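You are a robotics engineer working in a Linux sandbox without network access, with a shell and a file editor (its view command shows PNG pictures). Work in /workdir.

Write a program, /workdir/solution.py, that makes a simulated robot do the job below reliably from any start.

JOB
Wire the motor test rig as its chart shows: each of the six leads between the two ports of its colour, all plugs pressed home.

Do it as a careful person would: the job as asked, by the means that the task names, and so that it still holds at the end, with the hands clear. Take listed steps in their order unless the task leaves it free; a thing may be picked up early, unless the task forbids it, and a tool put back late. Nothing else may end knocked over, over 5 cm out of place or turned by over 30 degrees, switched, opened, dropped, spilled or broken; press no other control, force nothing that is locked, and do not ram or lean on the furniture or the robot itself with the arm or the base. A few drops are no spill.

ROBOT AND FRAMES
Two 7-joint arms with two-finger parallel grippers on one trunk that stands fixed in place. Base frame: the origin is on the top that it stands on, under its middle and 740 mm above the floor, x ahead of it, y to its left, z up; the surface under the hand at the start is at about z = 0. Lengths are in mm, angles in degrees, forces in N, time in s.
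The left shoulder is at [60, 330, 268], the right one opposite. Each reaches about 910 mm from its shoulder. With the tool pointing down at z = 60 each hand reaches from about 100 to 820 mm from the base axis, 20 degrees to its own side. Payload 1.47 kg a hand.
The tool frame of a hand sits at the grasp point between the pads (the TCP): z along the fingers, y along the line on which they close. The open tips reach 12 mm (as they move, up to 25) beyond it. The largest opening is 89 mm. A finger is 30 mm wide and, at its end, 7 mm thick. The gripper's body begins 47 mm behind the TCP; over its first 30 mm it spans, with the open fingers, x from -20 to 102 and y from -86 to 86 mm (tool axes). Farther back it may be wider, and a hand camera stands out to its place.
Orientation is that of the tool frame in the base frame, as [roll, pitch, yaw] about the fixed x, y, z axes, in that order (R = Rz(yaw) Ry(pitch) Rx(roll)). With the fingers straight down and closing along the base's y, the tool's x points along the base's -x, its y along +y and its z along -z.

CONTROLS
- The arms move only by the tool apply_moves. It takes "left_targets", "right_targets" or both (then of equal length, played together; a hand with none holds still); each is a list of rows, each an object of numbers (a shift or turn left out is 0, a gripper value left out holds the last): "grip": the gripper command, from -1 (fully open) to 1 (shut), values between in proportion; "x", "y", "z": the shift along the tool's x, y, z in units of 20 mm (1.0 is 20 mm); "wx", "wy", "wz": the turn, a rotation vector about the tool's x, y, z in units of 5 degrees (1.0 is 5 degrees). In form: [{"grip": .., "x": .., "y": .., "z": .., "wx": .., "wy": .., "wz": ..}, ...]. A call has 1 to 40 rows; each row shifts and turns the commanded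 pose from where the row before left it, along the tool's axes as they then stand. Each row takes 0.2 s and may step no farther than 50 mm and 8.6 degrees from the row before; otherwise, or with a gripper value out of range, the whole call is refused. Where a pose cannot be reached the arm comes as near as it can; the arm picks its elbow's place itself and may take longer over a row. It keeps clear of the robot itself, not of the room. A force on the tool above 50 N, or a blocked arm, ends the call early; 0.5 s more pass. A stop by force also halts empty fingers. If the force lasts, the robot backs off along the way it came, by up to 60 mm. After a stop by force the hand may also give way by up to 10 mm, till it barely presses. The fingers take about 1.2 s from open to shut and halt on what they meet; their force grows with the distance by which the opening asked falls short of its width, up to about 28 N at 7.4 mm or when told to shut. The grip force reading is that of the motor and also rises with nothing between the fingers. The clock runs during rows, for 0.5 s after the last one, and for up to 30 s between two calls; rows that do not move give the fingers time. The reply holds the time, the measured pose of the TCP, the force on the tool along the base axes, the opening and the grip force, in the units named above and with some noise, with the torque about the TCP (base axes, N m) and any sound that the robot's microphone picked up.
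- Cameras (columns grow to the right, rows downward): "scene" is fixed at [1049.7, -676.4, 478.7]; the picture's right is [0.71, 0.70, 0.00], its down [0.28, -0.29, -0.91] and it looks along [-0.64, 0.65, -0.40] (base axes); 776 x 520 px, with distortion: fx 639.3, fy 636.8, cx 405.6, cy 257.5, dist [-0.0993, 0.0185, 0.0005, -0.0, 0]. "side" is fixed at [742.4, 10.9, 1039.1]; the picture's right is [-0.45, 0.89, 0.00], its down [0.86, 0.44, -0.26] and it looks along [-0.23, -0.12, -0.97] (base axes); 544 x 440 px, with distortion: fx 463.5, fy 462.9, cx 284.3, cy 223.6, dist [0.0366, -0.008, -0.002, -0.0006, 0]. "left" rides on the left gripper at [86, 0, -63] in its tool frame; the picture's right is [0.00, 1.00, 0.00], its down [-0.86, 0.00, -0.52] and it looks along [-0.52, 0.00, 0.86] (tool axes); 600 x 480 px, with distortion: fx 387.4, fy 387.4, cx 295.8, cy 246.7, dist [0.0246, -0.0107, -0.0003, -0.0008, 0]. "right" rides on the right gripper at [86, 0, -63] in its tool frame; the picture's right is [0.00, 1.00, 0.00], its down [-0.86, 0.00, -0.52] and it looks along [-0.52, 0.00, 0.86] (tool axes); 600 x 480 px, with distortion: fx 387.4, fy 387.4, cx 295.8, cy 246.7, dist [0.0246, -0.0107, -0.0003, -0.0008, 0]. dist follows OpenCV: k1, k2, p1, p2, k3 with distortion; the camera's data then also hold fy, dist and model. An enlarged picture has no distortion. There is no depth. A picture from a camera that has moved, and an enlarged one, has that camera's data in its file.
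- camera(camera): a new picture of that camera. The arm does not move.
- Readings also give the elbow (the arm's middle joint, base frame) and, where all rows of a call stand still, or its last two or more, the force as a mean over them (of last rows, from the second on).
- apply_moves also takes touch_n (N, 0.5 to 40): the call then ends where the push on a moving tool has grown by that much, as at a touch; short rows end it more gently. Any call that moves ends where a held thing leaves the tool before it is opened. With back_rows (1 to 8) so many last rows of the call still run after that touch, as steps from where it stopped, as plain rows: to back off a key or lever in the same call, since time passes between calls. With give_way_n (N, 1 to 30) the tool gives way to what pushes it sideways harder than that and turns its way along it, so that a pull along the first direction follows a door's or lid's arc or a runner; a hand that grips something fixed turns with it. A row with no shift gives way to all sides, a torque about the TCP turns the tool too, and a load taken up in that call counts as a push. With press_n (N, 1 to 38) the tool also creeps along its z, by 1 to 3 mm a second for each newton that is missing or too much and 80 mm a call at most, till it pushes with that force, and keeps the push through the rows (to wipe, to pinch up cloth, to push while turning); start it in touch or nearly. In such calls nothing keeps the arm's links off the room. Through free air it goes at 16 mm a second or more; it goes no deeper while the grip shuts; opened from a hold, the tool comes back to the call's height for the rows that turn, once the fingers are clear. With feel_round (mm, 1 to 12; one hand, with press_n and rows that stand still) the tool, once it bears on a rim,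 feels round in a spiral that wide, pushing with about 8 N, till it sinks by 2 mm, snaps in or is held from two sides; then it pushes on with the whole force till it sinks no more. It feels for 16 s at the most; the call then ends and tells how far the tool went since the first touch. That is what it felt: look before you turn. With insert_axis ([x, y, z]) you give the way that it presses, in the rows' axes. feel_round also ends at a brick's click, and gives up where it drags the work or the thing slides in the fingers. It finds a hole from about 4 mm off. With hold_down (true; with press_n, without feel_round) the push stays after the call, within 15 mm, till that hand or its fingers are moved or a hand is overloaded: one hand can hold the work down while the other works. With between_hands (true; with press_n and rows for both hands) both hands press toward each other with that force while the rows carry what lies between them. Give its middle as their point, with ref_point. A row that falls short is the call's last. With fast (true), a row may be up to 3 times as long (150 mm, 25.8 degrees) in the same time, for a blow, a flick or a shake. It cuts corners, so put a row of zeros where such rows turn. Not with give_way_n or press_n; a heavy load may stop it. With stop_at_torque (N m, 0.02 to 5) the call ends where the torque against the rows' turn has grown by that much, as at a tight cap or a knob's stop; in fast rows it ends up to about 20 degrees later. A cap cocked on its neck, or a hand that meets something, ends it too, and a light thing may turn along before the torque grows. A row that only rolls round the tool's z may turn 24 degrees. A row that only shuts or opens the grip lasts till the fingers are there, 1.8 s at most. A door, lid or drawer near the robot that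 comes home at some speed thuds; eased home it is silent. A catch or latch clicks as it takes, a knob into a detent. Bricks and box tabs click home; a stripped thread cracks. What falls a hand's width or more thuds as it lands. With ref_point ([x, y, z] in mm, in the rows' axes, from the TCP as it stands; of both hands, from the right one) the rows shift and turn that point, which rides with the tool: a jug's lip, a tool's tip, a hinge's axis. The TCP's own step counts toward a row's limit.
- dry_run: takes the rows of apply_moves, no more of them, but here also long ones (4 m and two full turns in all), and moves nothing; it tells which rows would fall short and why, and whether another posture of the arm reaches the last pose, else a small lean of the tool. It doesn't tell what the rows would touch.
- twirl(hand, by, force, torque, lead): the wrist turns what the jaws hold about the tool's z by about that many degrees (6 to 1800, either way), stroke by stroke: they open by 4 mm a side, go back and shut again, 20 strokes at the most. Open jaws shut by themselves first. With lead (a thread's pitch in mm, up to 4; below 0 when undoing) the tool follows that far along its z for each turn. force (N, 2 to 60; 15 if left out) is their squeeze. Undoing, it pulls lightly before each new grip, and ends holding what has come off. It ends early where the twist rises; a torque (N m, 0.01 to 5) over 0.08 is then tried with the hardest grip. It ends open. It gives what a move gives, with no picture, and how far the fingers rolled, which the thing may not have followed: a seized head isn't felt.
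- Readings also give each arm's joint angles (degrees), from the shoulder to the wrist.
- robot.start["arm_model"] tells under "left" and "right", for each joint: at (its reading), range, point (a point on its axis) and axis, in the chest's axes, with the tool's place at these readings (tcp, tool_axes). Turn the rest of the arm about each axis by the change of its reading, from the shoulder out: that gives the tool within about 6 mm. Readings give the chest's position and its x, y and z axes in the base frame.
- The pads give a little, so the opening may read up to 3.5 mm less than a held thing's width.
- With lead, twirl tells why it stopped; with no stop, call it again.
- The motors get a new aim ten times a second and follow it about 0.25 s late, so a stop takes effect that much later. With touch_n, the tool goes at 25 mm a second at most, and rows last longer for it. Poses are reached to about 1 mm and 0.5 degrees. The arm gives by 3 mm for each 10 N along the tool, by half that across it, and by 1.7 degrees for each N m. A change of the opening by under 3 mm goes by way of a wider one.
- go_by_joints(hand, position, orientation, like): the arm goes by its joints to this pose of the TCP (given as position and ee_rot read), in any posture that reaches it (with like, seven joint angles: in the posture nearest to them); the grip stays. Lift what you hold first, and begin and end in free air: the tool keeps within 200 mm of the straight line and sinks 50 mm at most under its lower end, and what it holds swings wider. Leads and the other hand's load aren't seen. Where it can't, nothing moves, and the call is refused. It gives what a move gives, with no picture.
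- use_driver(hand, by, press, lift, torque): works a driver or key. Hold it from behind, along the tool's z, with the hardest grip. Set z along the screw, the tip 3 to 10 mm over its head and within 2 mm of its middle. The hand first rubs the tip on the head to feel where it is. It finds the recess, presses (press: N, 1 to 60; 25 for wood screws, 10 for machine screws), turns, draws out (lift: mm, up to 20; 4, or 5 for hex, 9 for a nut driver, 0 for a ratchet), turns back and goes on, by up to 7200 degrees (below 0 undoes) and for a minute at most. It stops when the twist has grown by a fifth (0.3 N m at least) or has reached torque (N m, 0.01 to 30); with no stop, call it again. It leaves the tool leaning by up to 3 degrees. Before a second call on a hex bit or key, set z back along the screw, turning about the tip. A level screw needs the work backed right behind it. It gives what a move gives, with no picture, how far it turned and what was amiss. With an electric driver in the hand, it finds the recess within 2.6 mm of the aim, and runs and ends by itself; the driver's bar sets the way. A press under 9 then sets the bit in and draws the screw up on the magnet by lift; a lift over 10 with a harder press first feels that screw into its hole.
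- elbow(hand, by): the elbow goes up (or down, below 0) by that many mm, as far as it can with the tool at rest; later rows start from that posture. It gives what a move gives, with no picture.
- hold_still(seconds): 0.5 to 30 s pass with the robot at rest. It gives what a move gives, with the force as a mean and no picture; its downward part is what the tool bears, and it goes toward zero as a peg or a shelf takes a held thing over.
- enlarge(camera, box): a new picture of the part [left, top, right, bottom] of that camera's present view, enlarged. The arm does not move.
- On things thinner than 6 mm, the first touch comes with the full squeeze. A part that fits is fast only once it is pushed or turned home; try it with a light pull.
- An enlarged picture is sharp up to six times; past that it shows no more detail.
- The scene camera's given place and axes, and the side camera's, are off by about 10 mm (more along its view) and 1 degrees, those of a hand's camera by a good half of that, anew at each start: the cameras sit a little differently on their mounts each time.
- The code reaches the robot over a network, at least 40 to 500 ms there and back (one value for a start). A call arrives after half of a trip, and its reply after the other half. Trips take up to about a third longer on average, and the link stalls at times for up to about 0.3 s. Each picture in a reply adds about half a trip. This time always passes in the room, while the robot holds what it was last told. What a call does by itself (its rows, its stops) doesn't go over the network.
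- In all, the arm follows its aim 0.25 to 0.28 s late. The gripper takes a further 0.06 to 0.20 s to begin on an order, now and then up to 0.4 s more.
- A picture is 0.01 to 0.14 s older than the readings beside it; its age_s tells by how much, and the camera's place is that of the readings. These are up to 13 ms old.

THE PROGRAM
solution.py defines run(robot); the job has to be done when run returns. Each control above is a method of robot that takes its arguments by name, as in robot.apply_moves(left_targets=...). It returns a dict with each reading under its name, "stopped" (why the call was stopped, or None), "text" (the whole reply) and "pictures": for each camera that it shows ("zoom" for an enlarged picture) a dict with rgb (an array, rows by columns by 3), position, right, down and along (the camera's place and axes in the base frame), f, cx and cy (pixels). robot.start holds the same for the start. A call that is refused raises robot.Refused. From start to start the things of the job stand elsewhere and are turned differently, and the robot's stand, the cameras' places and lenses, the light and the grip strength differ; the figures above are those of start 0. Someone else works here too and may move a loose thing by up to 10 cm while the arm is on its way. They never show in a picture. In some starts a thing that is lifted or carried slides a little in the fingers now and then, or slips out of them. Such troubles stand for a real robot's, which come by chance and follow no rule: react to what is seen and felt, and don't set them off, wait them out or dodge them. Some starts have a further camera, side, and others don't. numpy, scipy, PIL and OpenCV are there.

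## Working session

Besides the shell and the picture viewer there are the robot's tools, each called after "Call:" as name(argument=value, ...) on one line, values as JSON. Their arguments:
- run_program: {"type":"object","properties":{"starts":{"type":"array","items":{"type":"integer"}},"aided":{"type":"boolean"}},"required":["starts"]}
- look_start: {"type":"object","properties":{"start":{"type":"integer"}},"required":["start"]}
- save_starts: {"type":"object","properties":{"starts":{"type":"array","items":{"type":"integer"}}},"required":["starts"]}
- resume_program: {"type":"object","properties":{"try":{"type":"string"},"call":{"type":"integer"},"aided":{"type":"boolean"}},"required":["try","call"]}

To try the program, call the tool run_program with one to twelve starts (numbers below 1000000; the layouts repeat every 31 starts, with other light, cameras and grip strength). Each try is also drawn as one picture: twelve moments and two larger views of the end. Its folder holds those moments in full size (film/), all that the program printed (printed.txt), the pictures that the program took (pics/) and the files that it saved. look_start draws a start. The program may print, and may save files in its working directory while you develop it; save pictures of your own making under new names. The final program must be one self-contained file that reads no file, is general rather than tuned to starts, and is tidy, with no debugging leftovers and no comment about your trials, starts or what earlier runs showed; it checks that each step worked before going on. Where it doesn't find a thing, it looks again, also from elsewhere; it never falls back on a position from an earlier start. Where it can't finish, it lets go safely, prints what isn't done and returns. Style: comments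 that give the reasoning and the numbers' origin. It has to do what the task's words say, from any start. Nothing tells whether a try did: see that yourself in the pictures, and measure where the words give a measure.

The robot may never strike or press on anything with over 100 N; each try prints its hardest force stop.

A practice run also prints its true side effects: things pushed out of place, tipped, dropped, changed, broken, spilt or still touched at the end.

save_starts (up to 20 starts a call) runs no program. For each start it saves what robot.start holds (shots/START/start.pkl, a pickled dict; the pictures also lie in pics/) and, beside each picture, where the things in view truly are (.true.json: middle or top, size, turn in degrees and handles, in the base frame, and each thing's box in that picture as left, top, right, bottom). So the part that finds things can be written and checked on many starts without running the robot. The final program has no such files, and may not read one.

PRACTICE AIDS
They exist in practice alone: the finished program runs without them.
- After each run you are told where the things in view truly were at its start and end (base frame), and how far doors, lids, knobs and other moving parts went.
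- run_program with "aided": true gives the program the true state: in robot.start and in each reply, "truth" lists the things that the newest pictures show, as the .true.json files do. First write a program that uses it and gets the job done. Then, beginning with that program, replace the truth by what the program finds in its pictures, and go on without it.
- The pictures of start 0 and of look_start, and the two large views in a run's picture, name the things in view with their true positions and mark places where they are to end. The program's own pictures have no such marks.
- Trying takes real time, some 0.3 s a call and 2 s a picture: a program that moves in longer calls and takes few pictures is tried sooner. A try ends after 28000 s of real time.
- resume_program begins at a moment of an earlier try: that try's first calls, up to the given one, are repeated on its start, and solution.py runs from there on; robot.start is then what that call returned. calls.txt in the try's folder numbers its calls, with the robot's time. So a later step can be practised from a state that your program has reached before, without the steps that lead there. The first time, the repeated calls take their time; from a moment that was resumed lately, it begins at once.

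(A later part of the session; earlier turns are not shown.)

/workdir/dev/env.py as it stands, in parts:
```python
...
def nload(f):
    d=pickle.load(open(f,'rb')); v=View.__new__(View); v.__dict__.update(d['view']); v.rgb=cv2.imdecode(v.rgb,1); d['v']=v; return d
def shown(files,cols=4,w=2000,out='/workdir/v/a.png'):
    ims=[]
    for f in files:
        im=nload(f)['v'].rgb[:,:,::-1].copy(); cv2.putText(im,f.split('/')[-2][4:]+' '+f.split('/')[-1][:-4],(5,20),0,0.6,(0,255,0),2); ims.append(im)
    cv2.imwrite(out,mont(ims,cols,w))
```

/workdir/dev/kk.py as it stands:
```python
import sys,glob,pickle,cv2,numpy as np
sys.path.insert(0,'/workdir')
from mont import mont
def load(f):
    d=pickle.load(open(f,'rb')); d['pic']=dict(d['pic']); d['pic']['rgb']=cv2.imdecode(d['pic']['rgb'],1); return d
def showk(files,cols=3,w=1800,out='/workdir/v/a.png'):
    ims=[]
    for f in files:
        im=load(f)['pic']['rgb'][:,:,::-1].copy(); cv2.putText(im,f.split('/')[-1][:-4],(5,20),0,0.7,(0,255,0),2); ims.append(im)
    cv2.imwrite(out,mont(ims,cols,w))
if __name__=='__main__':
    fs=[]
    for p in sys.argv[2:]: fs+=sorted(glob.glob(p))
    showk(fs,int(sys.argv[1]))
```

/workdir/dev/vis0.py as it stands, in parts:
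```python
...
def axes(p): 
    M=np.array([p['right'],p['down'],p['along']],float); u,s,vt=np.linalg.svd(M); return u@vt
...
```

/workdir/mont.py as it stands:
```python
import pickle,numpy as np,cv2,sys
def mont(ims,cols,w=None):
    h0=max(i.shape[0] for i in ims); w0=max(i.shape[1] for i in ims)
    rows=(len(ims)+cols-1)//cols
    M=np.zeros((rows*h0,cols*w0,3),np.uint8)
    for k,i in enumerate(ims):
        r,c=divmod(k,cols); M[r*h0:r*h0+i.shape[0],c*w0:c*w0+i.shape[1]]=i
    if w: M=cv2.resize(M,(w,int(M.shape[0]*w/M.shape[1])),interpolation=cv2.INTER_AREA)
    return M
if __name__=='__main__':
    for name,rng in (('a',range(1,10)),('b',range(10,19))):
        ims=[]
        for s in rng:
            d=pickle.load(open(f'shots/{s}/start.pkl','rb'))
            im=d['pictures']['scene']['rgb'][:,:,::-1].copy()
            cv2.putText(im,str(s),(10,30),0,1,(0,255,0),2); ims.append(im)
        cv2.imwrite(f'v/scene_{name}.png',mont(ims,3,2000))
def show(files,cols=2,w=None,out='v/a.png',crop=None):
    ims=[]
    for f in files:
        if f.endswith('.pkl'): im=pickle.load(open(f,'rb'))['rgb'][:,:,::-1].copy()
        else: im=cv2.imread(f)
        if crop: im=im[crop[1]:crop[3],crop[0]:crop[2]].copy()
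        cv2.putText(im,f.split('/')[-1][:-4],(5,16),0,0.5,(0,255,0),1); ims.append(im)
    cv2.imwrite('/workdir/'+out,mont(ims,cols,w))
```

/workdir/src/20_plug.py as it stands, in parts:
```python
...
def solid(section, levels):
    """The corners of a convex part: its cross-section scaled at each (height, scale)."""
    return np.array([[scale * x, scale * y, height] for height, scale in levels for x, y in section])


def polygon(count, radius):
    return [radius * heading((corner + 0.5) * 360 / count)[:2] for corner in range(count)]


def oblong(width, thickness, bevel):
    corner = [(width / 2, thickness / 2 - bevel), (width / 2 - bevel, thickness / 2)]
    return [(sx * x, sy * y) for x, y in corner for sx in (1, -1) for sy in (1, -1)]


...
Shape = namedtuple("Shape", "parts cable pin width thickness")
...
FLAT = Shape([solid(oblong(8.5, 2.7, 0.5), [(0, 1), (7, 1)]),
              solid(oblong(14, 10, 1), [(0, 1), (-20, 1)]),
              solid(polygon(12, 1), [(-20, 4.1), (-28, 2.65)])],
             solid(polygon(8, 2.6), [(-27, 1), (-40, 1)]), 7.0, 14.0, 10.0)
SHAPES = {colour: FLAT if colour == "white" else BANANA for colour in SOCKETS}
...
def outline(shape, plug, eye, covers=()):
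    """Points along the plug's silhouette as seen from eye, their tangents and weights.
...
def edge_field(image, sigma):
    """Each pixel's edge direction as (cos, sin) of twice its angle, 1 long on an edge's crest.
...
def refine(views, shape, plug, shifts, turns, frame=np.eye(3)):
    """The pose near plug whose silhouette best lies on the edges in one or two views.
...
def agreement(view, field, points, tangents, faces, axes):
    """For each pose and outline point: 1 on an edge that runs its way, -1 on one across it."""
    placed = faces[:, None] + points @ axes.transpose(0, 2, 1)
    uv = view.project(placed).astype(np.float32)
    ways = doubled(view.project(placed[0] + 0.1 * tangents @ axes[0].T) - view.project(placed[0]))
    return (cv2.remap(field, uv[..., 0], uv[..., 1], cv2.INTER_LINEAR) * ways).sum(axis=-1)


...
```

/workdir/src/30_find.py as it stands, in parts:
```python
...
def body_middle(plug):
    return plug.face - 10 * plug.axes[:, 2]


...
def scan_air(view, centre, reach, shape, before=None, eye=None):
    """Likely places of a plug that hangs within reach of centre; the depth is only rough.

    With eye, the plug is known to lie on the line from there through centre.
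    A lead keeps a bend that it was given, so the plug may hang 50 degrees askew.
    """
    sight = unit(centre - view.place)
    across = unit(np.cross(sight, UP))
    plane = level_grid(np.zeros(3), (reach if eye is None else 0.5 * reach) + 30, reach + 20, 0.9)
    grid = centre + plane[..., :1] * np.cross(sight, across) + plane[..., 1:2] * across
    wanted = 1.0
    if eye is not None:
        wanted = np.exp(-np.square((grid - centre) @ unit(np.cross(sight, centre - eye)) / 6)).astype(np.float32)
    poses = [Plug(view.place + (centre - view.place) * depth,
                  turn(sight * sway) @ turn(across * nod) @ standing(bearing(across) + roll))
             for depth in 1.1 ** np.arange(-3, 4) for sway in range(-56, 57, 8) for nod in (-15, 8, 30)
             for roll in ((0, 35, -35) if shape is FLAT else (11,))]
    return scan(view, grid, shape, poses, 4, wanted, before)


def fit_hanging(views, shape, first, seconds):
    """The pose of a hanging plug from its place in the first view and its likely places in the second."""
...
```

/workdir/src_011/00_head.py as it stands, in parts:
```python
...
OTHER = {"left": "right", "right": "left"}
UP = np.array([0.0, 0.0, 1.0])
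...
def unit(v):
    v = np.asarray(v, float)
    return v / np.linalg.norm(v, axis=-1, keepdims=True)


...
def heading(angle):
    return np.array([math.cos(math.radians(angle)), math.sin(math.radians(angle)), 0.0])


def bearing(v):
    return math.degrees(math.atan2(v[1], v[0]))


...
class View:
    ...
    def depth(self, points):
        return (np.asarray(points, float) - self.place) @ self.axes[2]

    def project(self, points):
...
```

View /workdir/runs/013_start0/film.png

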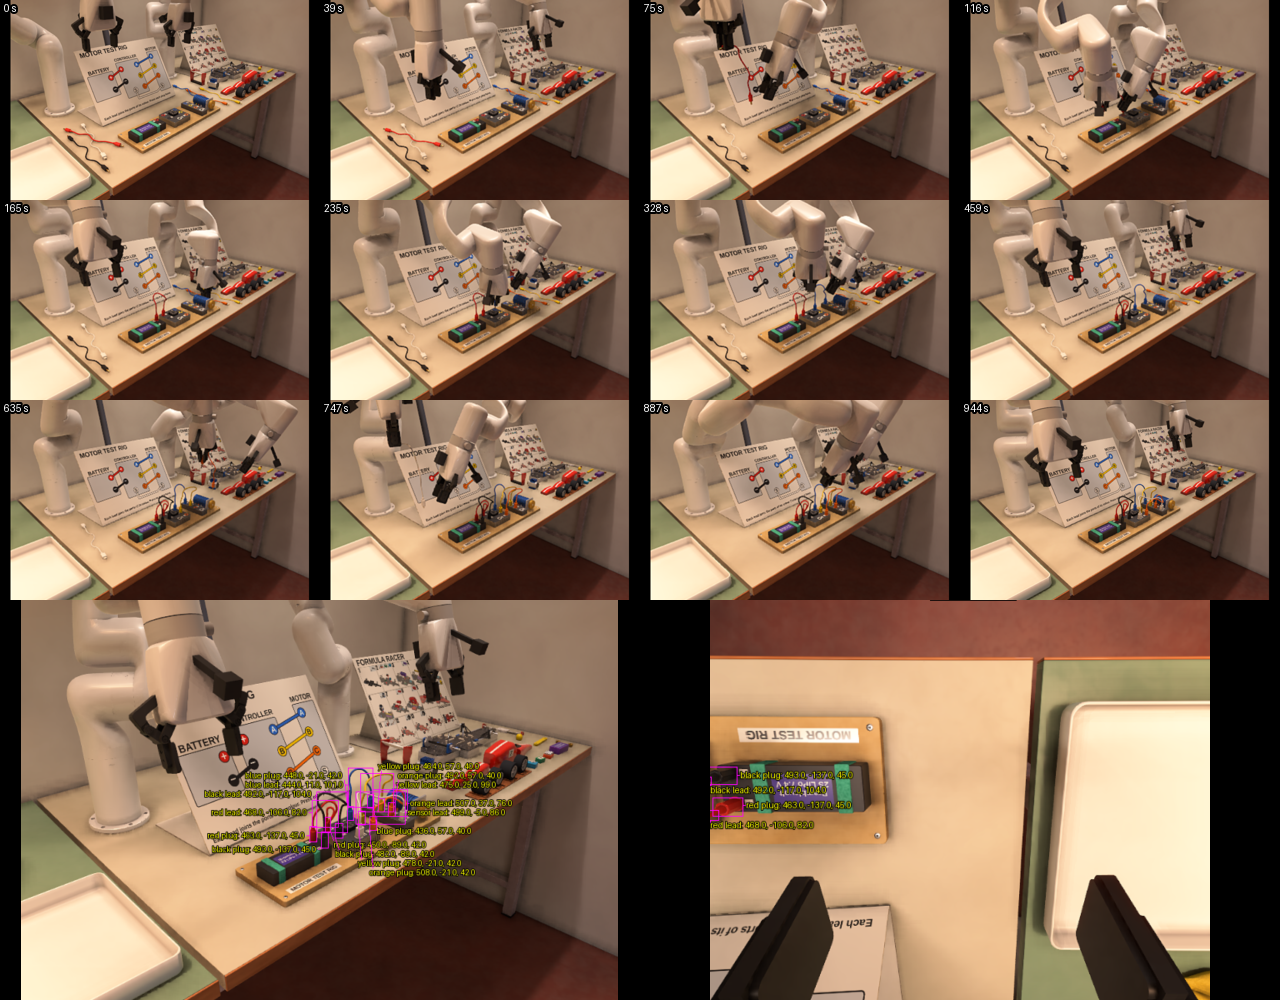

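```bash
cd /workdir; awk '/pick blue/,/SEATED blue right/' runs/013_start0/printed.txt | cut -c1-230; echo ....; awk '/pick white/,/plug_in white/' runs/013_start0/printed.txt | cut -c1-230; echo; awk '/pick blue/,/hand_over blue/' runs/013_start15/printed.txt | cut -c1-230;  for s in 15 2; do awk '/pick white/,/plug_in white/' runs/013_start$s/printed.txt | cut -c1-230; done
```

```text
>> 83 147.8 pick blue elb 511 558
   86 spot left blue [477.8 246.4   6. ] 140 [6] -> [leftP([450.6 202.8  14.7] pin[ 1.   -0.08 -0.05] w85 s0.87)] 
   89 spot left blue [440.7 203.6  15.3] 45 [6, 14, 26, 40] -> [leftP([446.2 201.4   4.1] pin[ 0.99 -0.1  -0.04] w84 s0.90)] 
   # 92 165.3 apply_moves None stopped in row 9 (left hand): the force on the tool changed by as much as w
   93 straddle left 0 -> None (array([437.7, 203. ,   5. ]), 18.9)
   94 close_on left  -> True 12.4
>> 96 173.0 hand_over blue left elb 565 561
   104 present blue left  0 -> P([440.6 198.4 155.5] pin[-0.06 -0.11 -0.99] w20 s0.86) 
   109 close_on right  -> True 11.8
>> 109 199.2 drop_end left elb 563 487
>> 111 202.0 hand_over blue right elb 569 487
   119 present blue right  0 -> P([489.  186.4 103.1] pin[-0.06 -0.1  -0.99] w18 s0.89) 
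   125 close_on left  -> True 12.7
>> 125 226.8 plug_in blue right elb 533 524
   129 measure blue right -> P([439.4  -7.1  61.8] pin[-0.01  0.1  -0.99] w-154 s0.67) inhand [-12.9   1.3  10.9] [-0.09 -0.03  0.04]
   134 enter blue right -> None (np.float64(9.4), array([ 0.7, -0.5,  4.8]))
>> 138 248.2 grip_standing blue right 4 elb 533 524
   # 139 249.5 apply_moves None stopped in row 2 (right hand): the force on the tool changed by as much as 
blue lead: the way to the standing plug is barred
>> 143 258.2 hand_over blue left elb 553 553
   151 present blue left  15 -> P([ 462.3 -270.9   87.7] pin[-0.16  0.45 -0.88] w26 s0.86) 
   155 close_on right  -> True 12.0
>> 155 284.3 plug_in blue right elb 480 489
   159 measure blue right -> P([447.3 -19.9  63.2] pin[-0.01  0.02 -1.  ] w-153 s0.88) inhand [0.3 0.2 2. ] [-0.01  0.    0.01]
   164 enter blue right -> None (np.float64(9.7), array([-1. , -1. ,  2.2]))
   # 165 301.5 apply_moves snap 
   167 press_home blue right 122 -> True 
   SEATED blue right [ 0.4 -0.1 -0.2] [-7.4 -4.7 18.4] 304.0
....
>> 398 695.5 pick white elb 544 503
   401 spot right white [ 478.5 -353.6    6. ] 140 [6] -> [rightP([ 481.2 -375.7   -1.7] pin[ 0.97 -0.22 -0.05] w77 s0.88)] 
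   404 spot right white [ 471.4 -373.5   -1.2] 45 [6, 14, 26] -> [rightP([ 482.3 -375.3    4. ] pin[ 0.97 -0.22  0.12] w77 s0.86)] 
   # 408 714.6 apply_moves None stopped in row 10 (right hand): the force on the tool changed by as much as
   409 straddle right 0 -> None (array([ 474.4, -372.6,    1.1]), 20.4)
   410 close_on right  -> True 14.1
>> 412 722.4 hand_over white right elb 557 560
   420 present white right  -40 -> P([ 428.4 -328.5  147.1] pin[ 0.03  0.02 -1.  ] w159 s0.68) 
   425 close_on left  -> True 13.8
>> 425 753.5 drop_end right elb 396 548
>> 427 756.4 hand_over white left elb 396 554
white lead: the hanging plug was not seen
>> 439 798.6 hand_over white left elb 448 516
white lead: the hanging plug was not seen
>> 451 839.1 hand_over white left elb 474 535
   461 present white left  -15 -> P([ 462.3 -260.2   81.8] pin[ 0.16  0.24 -0.96] w-28 s0.71) 
   465 close_on right  -> True 14.1
>> 465 881.0 plug_in white right elb 387 561

>> 87 140.7 pick blue elb 533 564
   90 spot left blue [425.4 246.7   6. ] 140 [6] -> [leftP([422.2 222.3   3.9] pin[ 1.    0.04 -0.07] w92 s0.87)] 
   93 spot left blue [412.3 221.9   4.7] 45 [6, 14, 26] -> [leftP([422.6 222.5   5.5] pin[ 1.    0.05 -0.03] w93 s0.90)] 
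   # 96 157.1 apply_moves None stopped in row 9 (left hand): the force on the tool changed by as much as w
   # 101 163.5 apply_moves None stopped in row 2 (left hand): the force on the tool changed by as much as w
   # 105 168.8 apply_moves None stopped in row 5 (left hand): the force on the tool changed by as much as w
   # 106 170.1 apply_moves None stopped in row 3 (left hand): the force on the tool changed by as much as w
   107 straddle left 0 -> None (array([413.5, 220.2,   9.9]), 19.3)
   108 close_on left  -> False 0.0
blue lead: the fingers did not close on the plug
>> 111 179.2 pick blue elb 562 543
   114 spot left blue [425.4 246.7   6. ] 140 [6] -> [leftP([423.5 219.8   5.7] pin[ 1.    0.05 -0.04] w92 s0.86)] 
   117 spot left blue [413.6 219.4   6.1] 45 [6, 14, 26] -> [leftP([423.1 220.3   4.8] pin[ 1.    0.06 -0.04] w93 s0.90)] 
   # 121 194.7 apply_moves None stopped in row 10 (left hand): the force on the tool changed by as much as 
   # 125 199.8 apply_moves None stopped in row 5 (left hand): the force on the tool changed by as much as w
   # 126 201.3 apply_moves None stopped in row 3 (left hand): the force on the tool changed by as much as w
   127 straddle left 0 -> None (array([404.3, 211.3,   4.1]), 18.7)
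   128 close_on left  -> True 12.6
>> 130 208.6 hand_over blue left elb 553 542
>> 395 639.1 pick white elb 558 510
   398 spot right white [ 429.8 -353.2    6. ] 140 [6] -> [rightP([ 430.8 -359.2   -3. ] pin[ 0.99 -0.02 -0.1 ] w89 s0.88)] 
   401 spot right white [ 420.8 -359.    -2. ] 45 [6, 14, 26] -> [rightP([ 430.9 -358.9    3.5] pin[ 0.99 -0.02 -0.11] w89 s0.71)] 
   # 405 656.9 apply_moves None stopped in row 10 (right hand): the force on the tool changed by as much as
   406 straddle right 0 -> None (array([ 421.1, -358.9,    1. ]), 20.3)
   407 close_on right  -> True 13.7
>> 409 664.1 hand_over white right elb 535 535
   417 present white right  -40 -> P([ 379.8 -331.5  146.1] pin[ 0.02 -0.01 -1.  ] w-23 s0.68) 
   423 close_on left  -> True 14.1
>> 423 694.7 drop_end right elb 413 491
>> 425 697.4 hand_over white left elb 413 505
   433 present white left  0 -> P([ 408.5 -261.    82.7] pin[ 0.05  0.3  -0.95] w-12 s0.71) 
   437 close_on right  -> True 14.0
>> 437 726.8 plug_in white right elb 469 548
>> 382 545.4 pick white elb 559 490
   385 spot right white [ 427.8 -303.5    6. ] 140 [6] -> [rightP([ 410.2 -306.8   -2.7] pin[ 0.98 -0.18 -0.07] w79 s0.87)] 
   388 spot right white [ 400.4 -305.    -2. ] 45 [6, 14, 26] -> [rightP([ 412.3 -306.9    1.6] pin[ 0.98 -0.18 -0.05] w80 s0.84), rightP([ 419.5 -308.1   14.4] pin[ 0.98 -0.14 -0.15] w81 s0.62)] 
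   # 392 561.7 apply_moves None stopped in row 9 (right hand): the force on the tool changed by as much as 
   393 straddle right 0 -> None (array([ 403. , -305.3,    0. ]), 20.9)
   394 close_on right  -> True 14.2
>> 396 568.3 hand_over white right elb 537 499
   404 present white right  -40 -> P([ 379.  -278.2  148.6] pin[ 0.04 -0.01 -1.  ] w160 s0.72) 
   410 close_on left  -> True 13.7
>> 410 596.1 drop_end right elb 452 521
>> 412 598.4 hand_over white left elb 452 521
   422 present white left  0 -> P([ 405.2 -209.8   82.4] pin[ 0.05  0.31 -0.95] w-14 s0.72) 
   426 close_on right  -> True 13.7
>> 426 639.6 plug_in white right elb 499 507
```

```bash
cd /workdir; python - <<'E'
exec(open('dev/env.py').read())
shown(sorted(glob.glob('runs/013_start0/k*__w_*.pkl')),4,2000)
E
```

```text
(no output)
```

View /workdir/v/a.png

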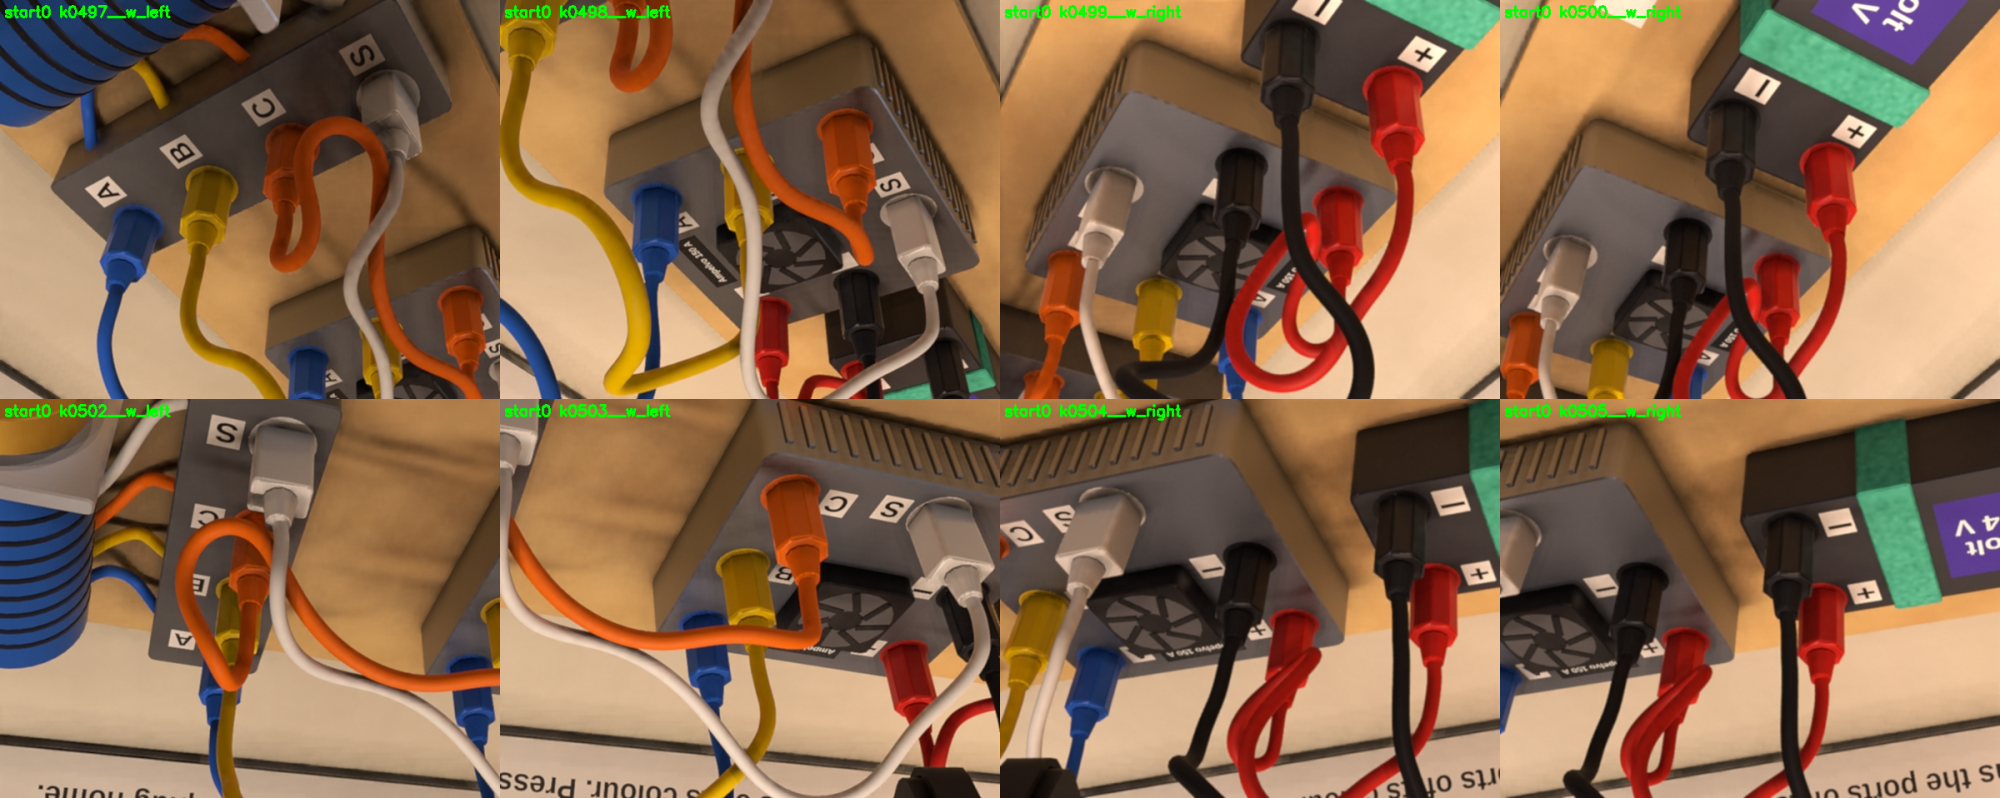

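```bash
cd /workdir; ls runs/013_start0/k04[2-6]*present* runs/013_start15/k04[23]*present* runs/013_start2/k04[12]*present*; python - <<'E'
exec(open('dev/env.py').read())
shown(sorted(glob.glob('runs/013_start0/k04[3-6]*present*.pkl')),4,2000)
E
```

```text
runs/013_start0/k0420_present_left.pkl
runs/013_start0/k0430_present_right.pkl
runs/013_start0/k0433_present_right.pkl
runs/013_start0/k0435_present_right.pkl
runs/013_start0/k0437_present_right.pkl
runs/013_start0/k0442_present_right.pkl
runs/013_start0/k0445_present_right.pkl
runs/013_start0/k0447_present_right.pkl
runs/013_start0/k0449_present_right.pkl
runs/013_start0/k0454_present_right.pkl
runs/013_start0/k0457_present_right.pkl
runs/013_start0/k0459_present_right.pkl
runs/013_start0/k0461_present_right.pkl
runs/013_start15/k0428_present_right.pkl
runs/013_start15/k0431_present_right.pkl
runs/013_start15/k0433_present_right.pkl
runs/013_start2/k0415_present_right.pkl
runs/013_start2/k0418_present_right.pkl
runs/013_start2/k0420_present_right.pkl
runs/013_start2/k0422_present_right.pkl
```

View /workdir/v/a.png

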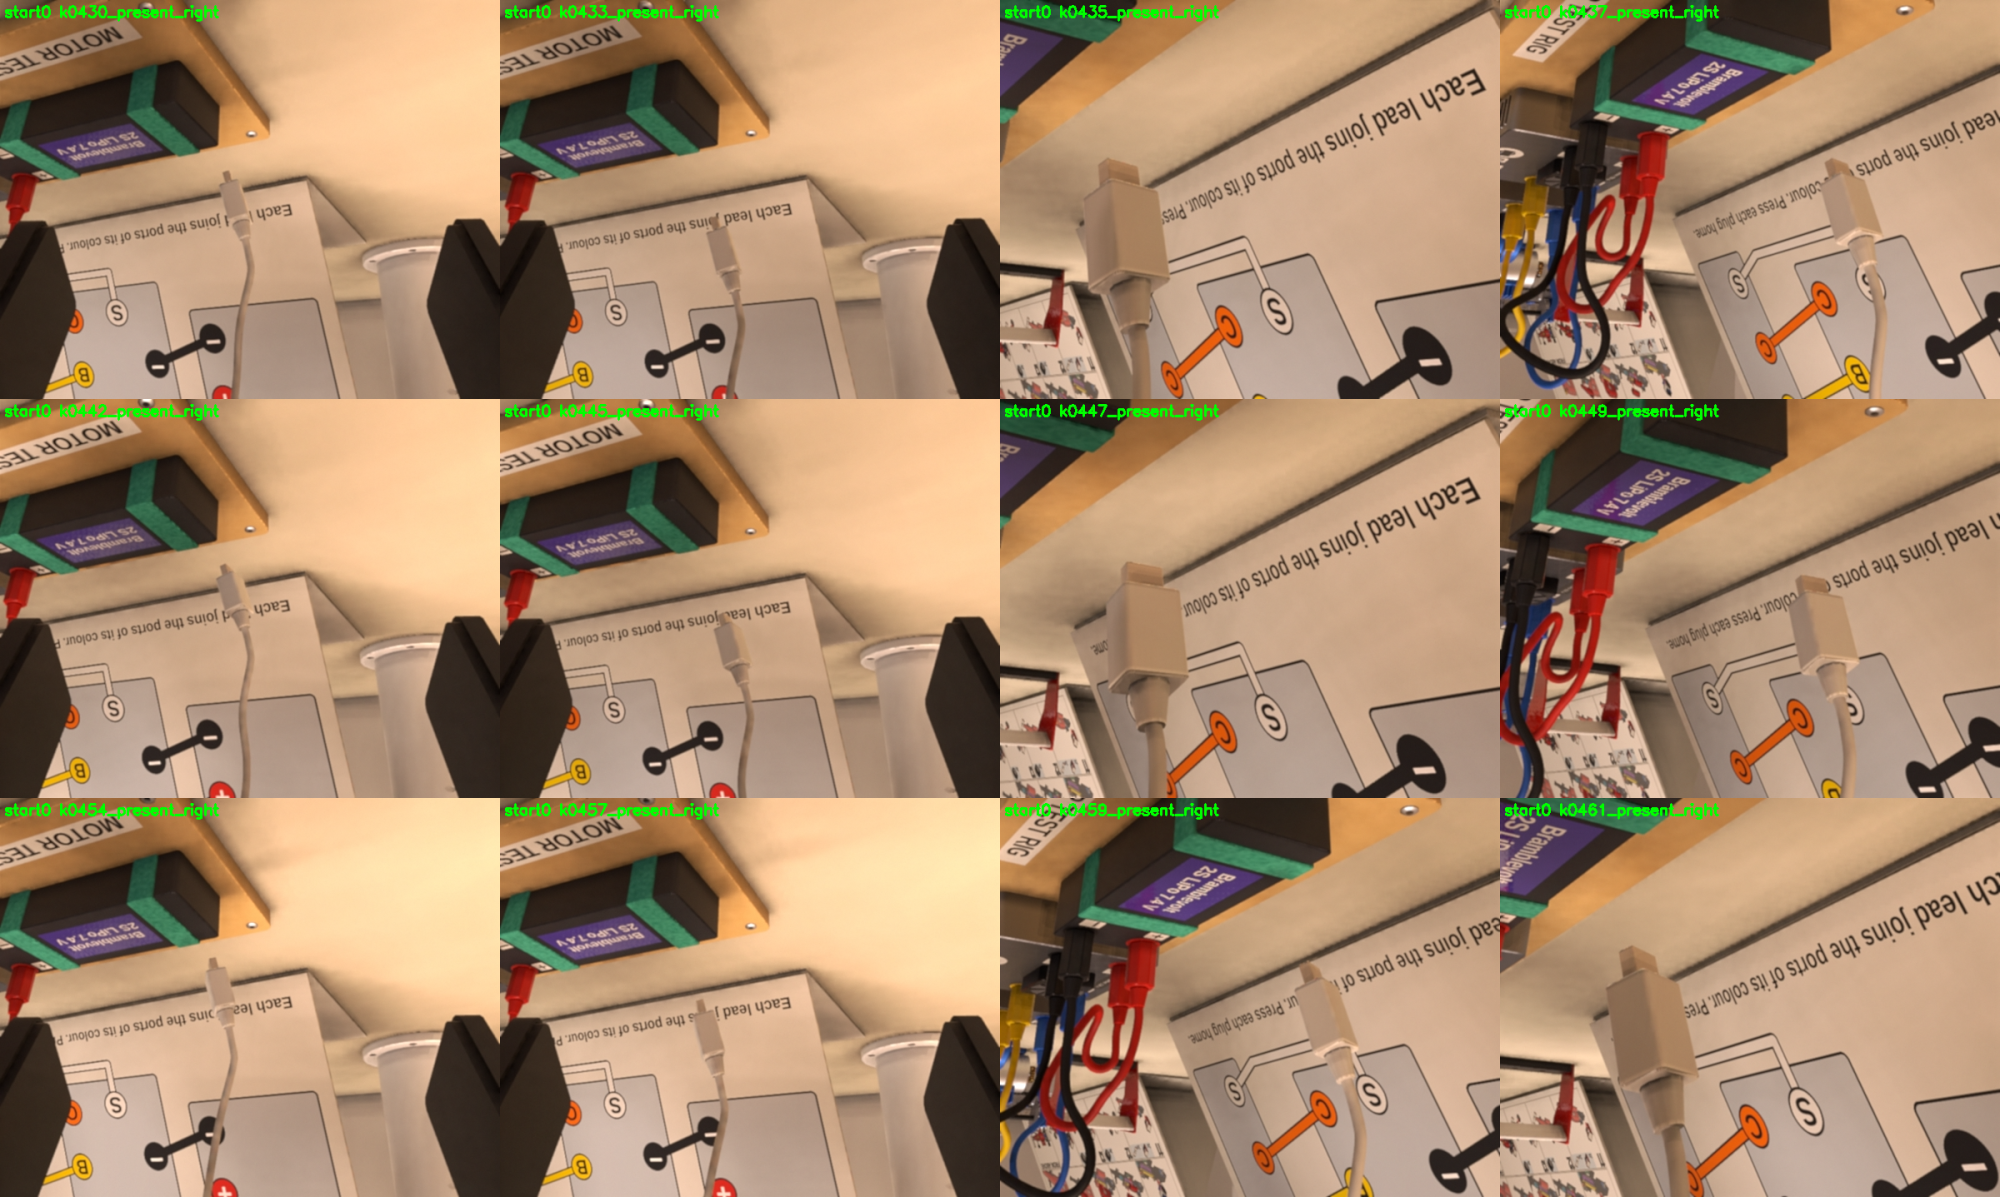

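```bash
cd /workdir; cat > dev/t_hang.py <<'E'
exec(open('/workdir/dev/env.py').read())
import re
def hangs(run):
    """(colour, before, first, [seconds]) from a run's folder"""
    txt=open(run+'/printed.txt').read()
    marks=[(int(m[1]),m[2],m[3]) for m in re.finditer(r'>> (\d+) \S+ hand_over (\w+) (\w+)',txt)]
    files=sorted(glob.glob(run+'/k*present*.pkl')); num=lambda f:int(f.split('/k')[-1][:4])
    for i,(n,c,h) in enumerate(marks):
        end=marks[i+1][0] if i+1<len(marks) else 1e9
        fs=[f for f in files if n<num(f)<=end]
        if len(fs)>=3: yield c,h,fs
if __name__=='__main__':
  for run in sys.argv[2:]:
    rig,_=pickle.load(open(run+'/rig.pkl','rb'))
    for c,h,fs in hangs(run):
        if sys.argv[1]!='all' and c!=sys.argv[1]: continue
        ds=[nload(f) for f in fs]; shape=SHAPES[c]; tk=OTHER[h]
        p,R=ds[1]['pose'][tk]; face=p+R@(np.array([8,0,25.3])+np.array([.469,0,.883])*6.8); place=face-80*heading(bearing(R[:,0]))
        t=time.time(); seen=scan_air(ds[1]['v'],place+UP*8,62,shape,before=ds[0]['v'])
        out=[]
        for d in ds[2:4]:
            views=[ds[1]['v'],d['v']]; g=seen[0]
            pl=fit_hanging(views,shape,g,scan_air(views[1],body_middle(g),40,shape,eye=views[0].place)); out.append(f'{(pl.face-place).round(0)} w{bearing(pl.axes[:,0]):.0f} s{pl.score:.2f}')
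        print(run[-7:],fs[0][-22:-4],c,'first',(seen[0].face-place).round(0),[round(float(s.score),2) for s in seen],out,f'{time.time()-t:.1f}s',flush=True)
E
python - <<'E'
s=open('/workdir/src/30_find.py').read()
s=s.replace("for roll in ((0, 35, -35) if shape is FLAT else (11,))]","for roll in ((0, 40, -40, 80) if shape is FLAT else (11,))]")
open('/workdir/src/30_find.py','w').write(s)
E
python dev/t_hang.py white runs/013_start0 runs/013_start2 runs/013_start15; python dev/t_hang.py all runs/013_start0 | grep -v white
```

```text
_start0 k0415_present_left white first [-12. -65. -25.] [0.38, 0.34, 0.31, 0.3] ['[-14. -24. -13.] w159 s0.68'] 11.6s
_start0 0430_present_right white first [-28.  29. -20.] [0.4, 0.32, 0.32, 0.29] ['[-17.  24. -19.] w-15 s0.69', '[-17.  24. -19.] w164 s0.68'] 16.9s
_start0 0442_present_right white first [-50.  37. -27.] [0.37, 0.33, 0.28, 0.27] ['[-24.  22. -21.] w-1 s0.70', '[-24.  22. -22.] w1 s0.70'] 17.4s
_start0 0454_present_right white first [-24.  35. -28.] [0.44, 0.35, 0.31, 0.3] ['[-11.  28. -24.] w-29 s0.69', '[-10.  27. -24.] w152 s0.71'] 19.1s
_start2 k0399_present_left white first [ -6. -60. -20.] [0.43, 0.35, 0.33, 0.3] ['[-10. -25. -12.] w160 s0.72'] 12.1s
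_start2 0415_present_right white first [-26.  31. -26.] [0.46, 0.34, 0.29, 0.28] ['[-18.  27. -23.] w-16 s0.70', '[-18.  27. -23.] w-15 s0.73'] 18.0s
start15 k0412_present_left white first [-12. -62. -23.] [0.39, 0.37, 0.33, 0.32] ['[-14. -27. -13.] w-23 s0.68'] 12.6s
start15 0428_present_right white first [-25.  33. -26.] [0.4, 0.28, 0.23, 0.22] ['[-16.  26. -21.] w168 s0.71'] 12.3s
_start0 k0032_present_left red first [-2.  0.  6.] [0.5, 0.32, 0.29, 0.26] ['[-1. -5.  3.] w17 s0.86'] 3.1s
_start0 0048_present_right red first [ 5.  8. -1.] [0.49, 0.32, 0.31, 0.3] ['[12.  5.  1.] w21 s0.88'] 2.9s
_start0 0099_present_right blue first [-0. -2. -3.] [0.57, 0.32, 0.31, 0.3] ['[ 2.  3. -7.] w22 s0.86'] 3.0s
_start0 k0114_present_left blue first [21.  5. -1.] [0.49, 0.33, 0.32, 0.27] ['[18.  4. -2.] w18 s0.89'] 3.0s
_start0 0146_present_right blue first [-29.  27. -22.] [0.48, 0.28, 0.27, 0.25] ['[ -9.  18. -16.] w-15 s0.86'] 2.7s
_start0 k0200_present_left black first [2. 1. 4.] [0.52, 0.31, 0.27, 0.27] ['[ 2. -1.  1.] w19 s0.86'] 2.8s
_start0 0215_present_right black first [ 6.  9. -1.] [0.54, 0.33, 0.33, 0.28] ['[14.  6.  1.] w24 s0.90'] 2.9s
_start0 0271_present_right yellow first [  7.  14. -17.] [0.5, 0.35, 0.3, 0.29] ['[  6.  10. -17.] w22 s0.81'] 2.9s
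_start0 k0287_present_left yellow first [ 5. -5. -6.] [0.57, 0.39, 0.3, 0.29] ['[10. -3. -5.] w23 s0.86'] 2.9s
_start0 0344_present_right orange first [ 1. -2.  1.] [0.59, 0.42, 0.34, 0.33] ['[ 1. -0.  1.] w21 s0.83'] 2.8s
_start0 k0360_present_left orange first [ 4. -3. -4.] [0.55, 0.35, 0.27, 0.27] ['[ 7. -1. -3.] w19 s0.85'] 2.9s
```

```bash
cd /workdir; cat > /tmp/a.py <<'E'
exec(open('/workdir/dev/env.py').read())
ims=[]
for run,a,b,c in (('013_start0','0433','0435','right'),('013_start0','0457','0461','right'),('013_start2','0402','0404','left')):
    vs=[nload(f'runs/{run}/k{n}_present_{c}.pkl') for n in (a,b)]
    b4=nload(f'runs/{run}/k{int(a)-3:04d}_present_{c}.pkl')
    p,R=vs[0]['pose'][c]; face=p+R@(np.array([8,0,25.3])+np.array([.469,0,.883])*6.8); place=face-80*heading(bearing(R[:,0]))
    views=[d['v'] for d in vs]
    g=scan_air(views[0],place+UP*8,62,FLAT,before=b4['v'])[0]
    pl=fit_hanging(views,FLAT,g,scan_air(views[1],body_middle(g),40,FLAT,eye=views[0].place))
    for v in views:
        uv=v.project(body_middle(pl)); r=28*v.focal[0]/v.depth(pl.face); k=500/(2*r)
        M=np.float32([[k,0,250-k*uv[0]],[0,k,250-k*uv[1]]]); im=cv2.warpAffine(v.rgb[:,:,::-1],M,(500,500),flags=cv2.INTER_CUBIC)
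        pts,_,_=outline(FLAT,pl,v.place,v.covers)
        for u,w in (v.project(pl.face+pts@pl.axes.T)-uv)*k+250: cv2.circle(im,(int(round(u)),int(round(w))),1,(0,255,0),-1)
        ims.append(im)
cv2.imwrite('v/a.png',mont(ims,3,1500))
E
python /tmp/a.py
```

```text
(no output)
```

View /workdir/v/a.png

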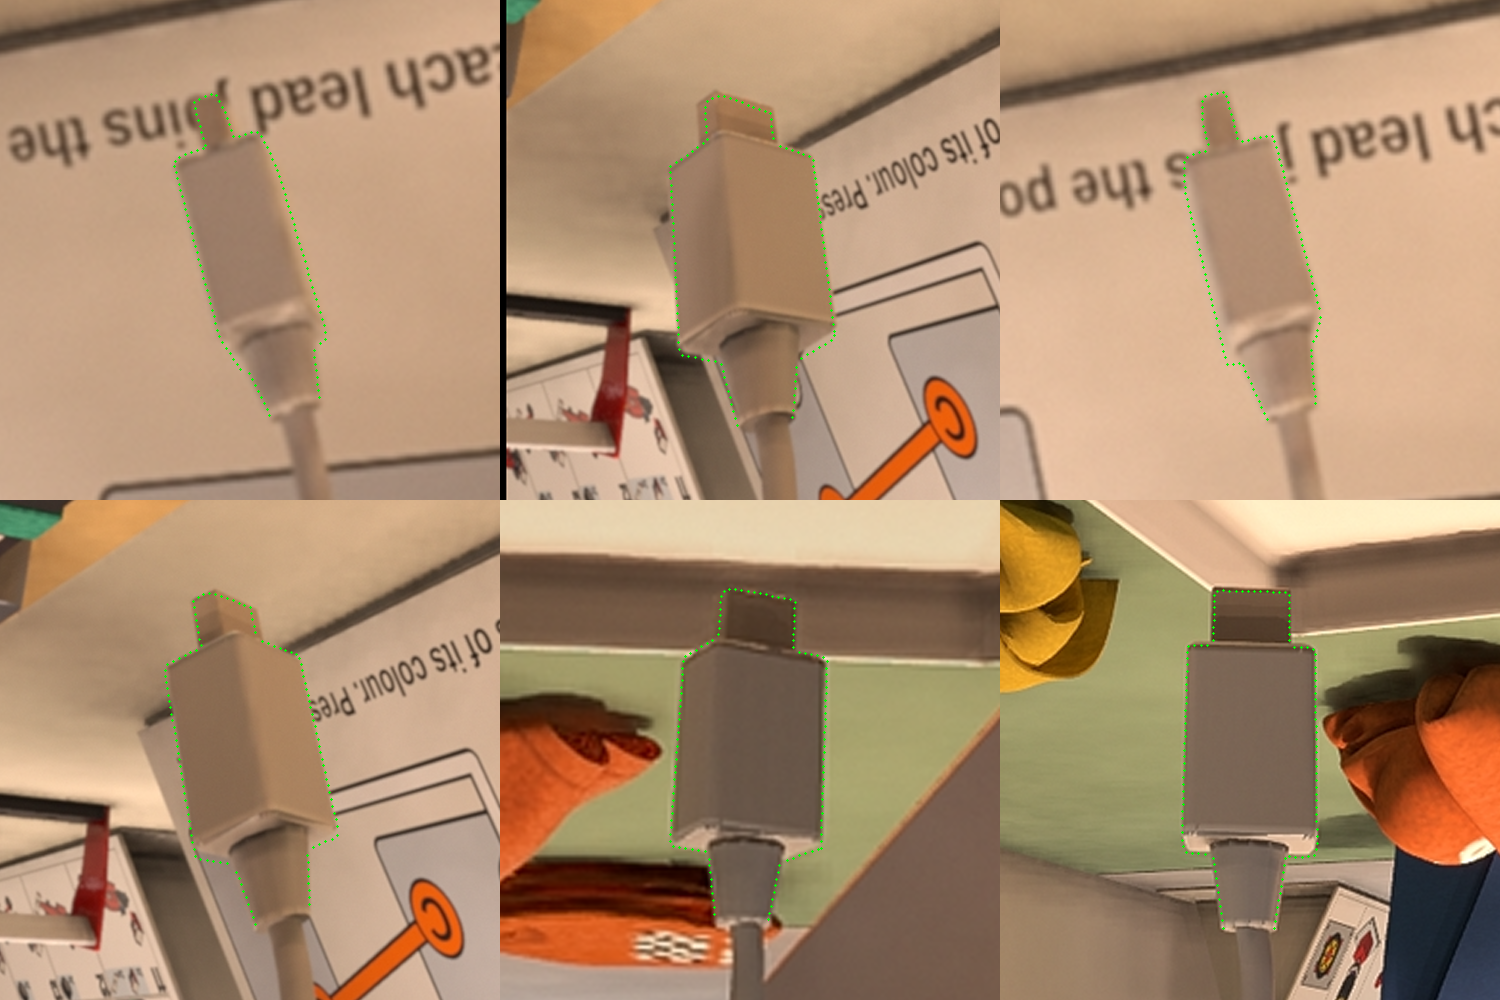

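```bash
cd /workdir; cat > /tmp/b.py <<'E'
exec(open('/workdir/dev/env.py').read())
pairs=[]
for run,a,b,c in (('013_start0','0433','0435','right'),('013_start0','0457','0461','right'),('013_start2','0402','0404','left'),('013_start15','0415','0417','left'),('013_start15','0431','0433','right'),('013_start2','0418','0422','right')):
    vs=[nload(f'runs/{run}/k{n}_present_{c}.pkl') for n in (a,b)]
    b4=nload(f'runs/{run}/k{int(a)-3:04d}_present_{c}.pkl')
    p,R=vs[0]['pose'][c]; face=p+R@(np.array([8,0,25.3])+np.array([.469,0,.883])*6.8); place=face-80*heading(bearing(R[:,0]))
    views=[d['v'] for d in vs]
    g=scan_air(views[0],place+UP*8,62,FLAT,before=b4['v'])[0]
    pairs.append([views,fit_hanging(views,FLAT,g,scan_air(views[1],body_middle(g),40,FLAT,eye=views[0].place))])
def mk(q):
    w,t,b,L,pw,pt,pl,r0,r1,L2=q
    return Shape([solid(oblong(pw,pt,0.2),[(0,1),(pl,1)]),solid(oblong(w,t,b),[(0,1),(-L,1)]),solid(polygon(12,1),[(-L,r0),(-L2,r1)])],solid(polygon(8,1.8),[(-27,1),(-40,1)]),pl,w,t)
q=np.array([14,10,1,20,8.5,2.7,7,4.1,2.65,28.])
F=[[edge_field(v.rgb,1.3) for v in vs] for vs,_ in pairs]
def sc(q):
    sh=mk(q); tot=0
    for (vs,pl),fs in zip(pairs,F):
        n=unit(np.cross(pl.face-vs[0].place,pl.face-vs[1].place))
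        for v,f in zip(vs,fs):
            pts,tg,w=outline(sh,pl,v.place,v.covers)
            near=pl.face+np.outer(np.arange(-.45,.5,.15),n)
            tot+=np.average(agreement(v,f,pts,tg,near,pl.axes[None]),weights=w,axis=1).max()
    return tot/12
for it in range(4):
    for k in range(10):
        c=[q+np.eye(10)[k]*d for d in (-.5,-.25,0,.25,.5)]; c=[x for x in c if x[2]>0.1]; q=max(c,key=sc)
    for p in pairs: p[1]=refine(p[0],mk(q),p[1],(.7,.7,.7),(2,2,5))
    print(q,round(sc(q),3),[round(float(p[1].score),2) for p in pairs],flush=True)
E
time python /tmp/b.py
```

```text
[14.    9.75  1.   19.75  9.    3.2   7.    4.35  2.65 28.  ] 0.631 [0.7, 0.7, 0.7, 0.68, 0.74, 0.78]
[14.    9.75  1.   19.75  9.    3.2   7.    4.35  2.65 28.  ] 0.63 [0.71, 0.69, 0.69, 0.68, 0.74, 0.78]
[14.    9.75  1.   19.75  9.    3.2   7.    4.35  2.65 28.  ] 0.63 [0.7, 0.7, 0.69, 0.69, 0.74, 0.78]
[14.    9.75  1.   19.75  9.    3.2   7.    4.35  2.65 28.  ] 0.63 [0.71, 0.7, 0.69, 0.68, 0.74, 0.78]
real	1m23.225s
user	1m18.593s
sys	0m3.217s
```

```bash
cd /workdir; sed -i 's/^q=np.array.*/q=np.array([14,9,0.5,20,9,3,7,4.35,2.65,28.])\nfor p in pairs: p[1]=refine(p[0],mk(q),p[1],(1,1,1),(2,2,8))/; s/for it in range(4)/for it in range(2)/' /tmp/b.py; python /tmp/b.py
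```

```text
[13.75  9.25  0.5  19.75  9.    3.    7.    4.35  2.65 28.  ] 0.634 [0.71, 0.7, 0.68, 0.68, 0.74, 0.74]
[13.75  9.25  0.5  19.75  9.    3.25  7.    4.35  2.65 28.  ] 0.634 [0.71, 0.71, 0.69, 0.68, 0.73, 0.76]
```

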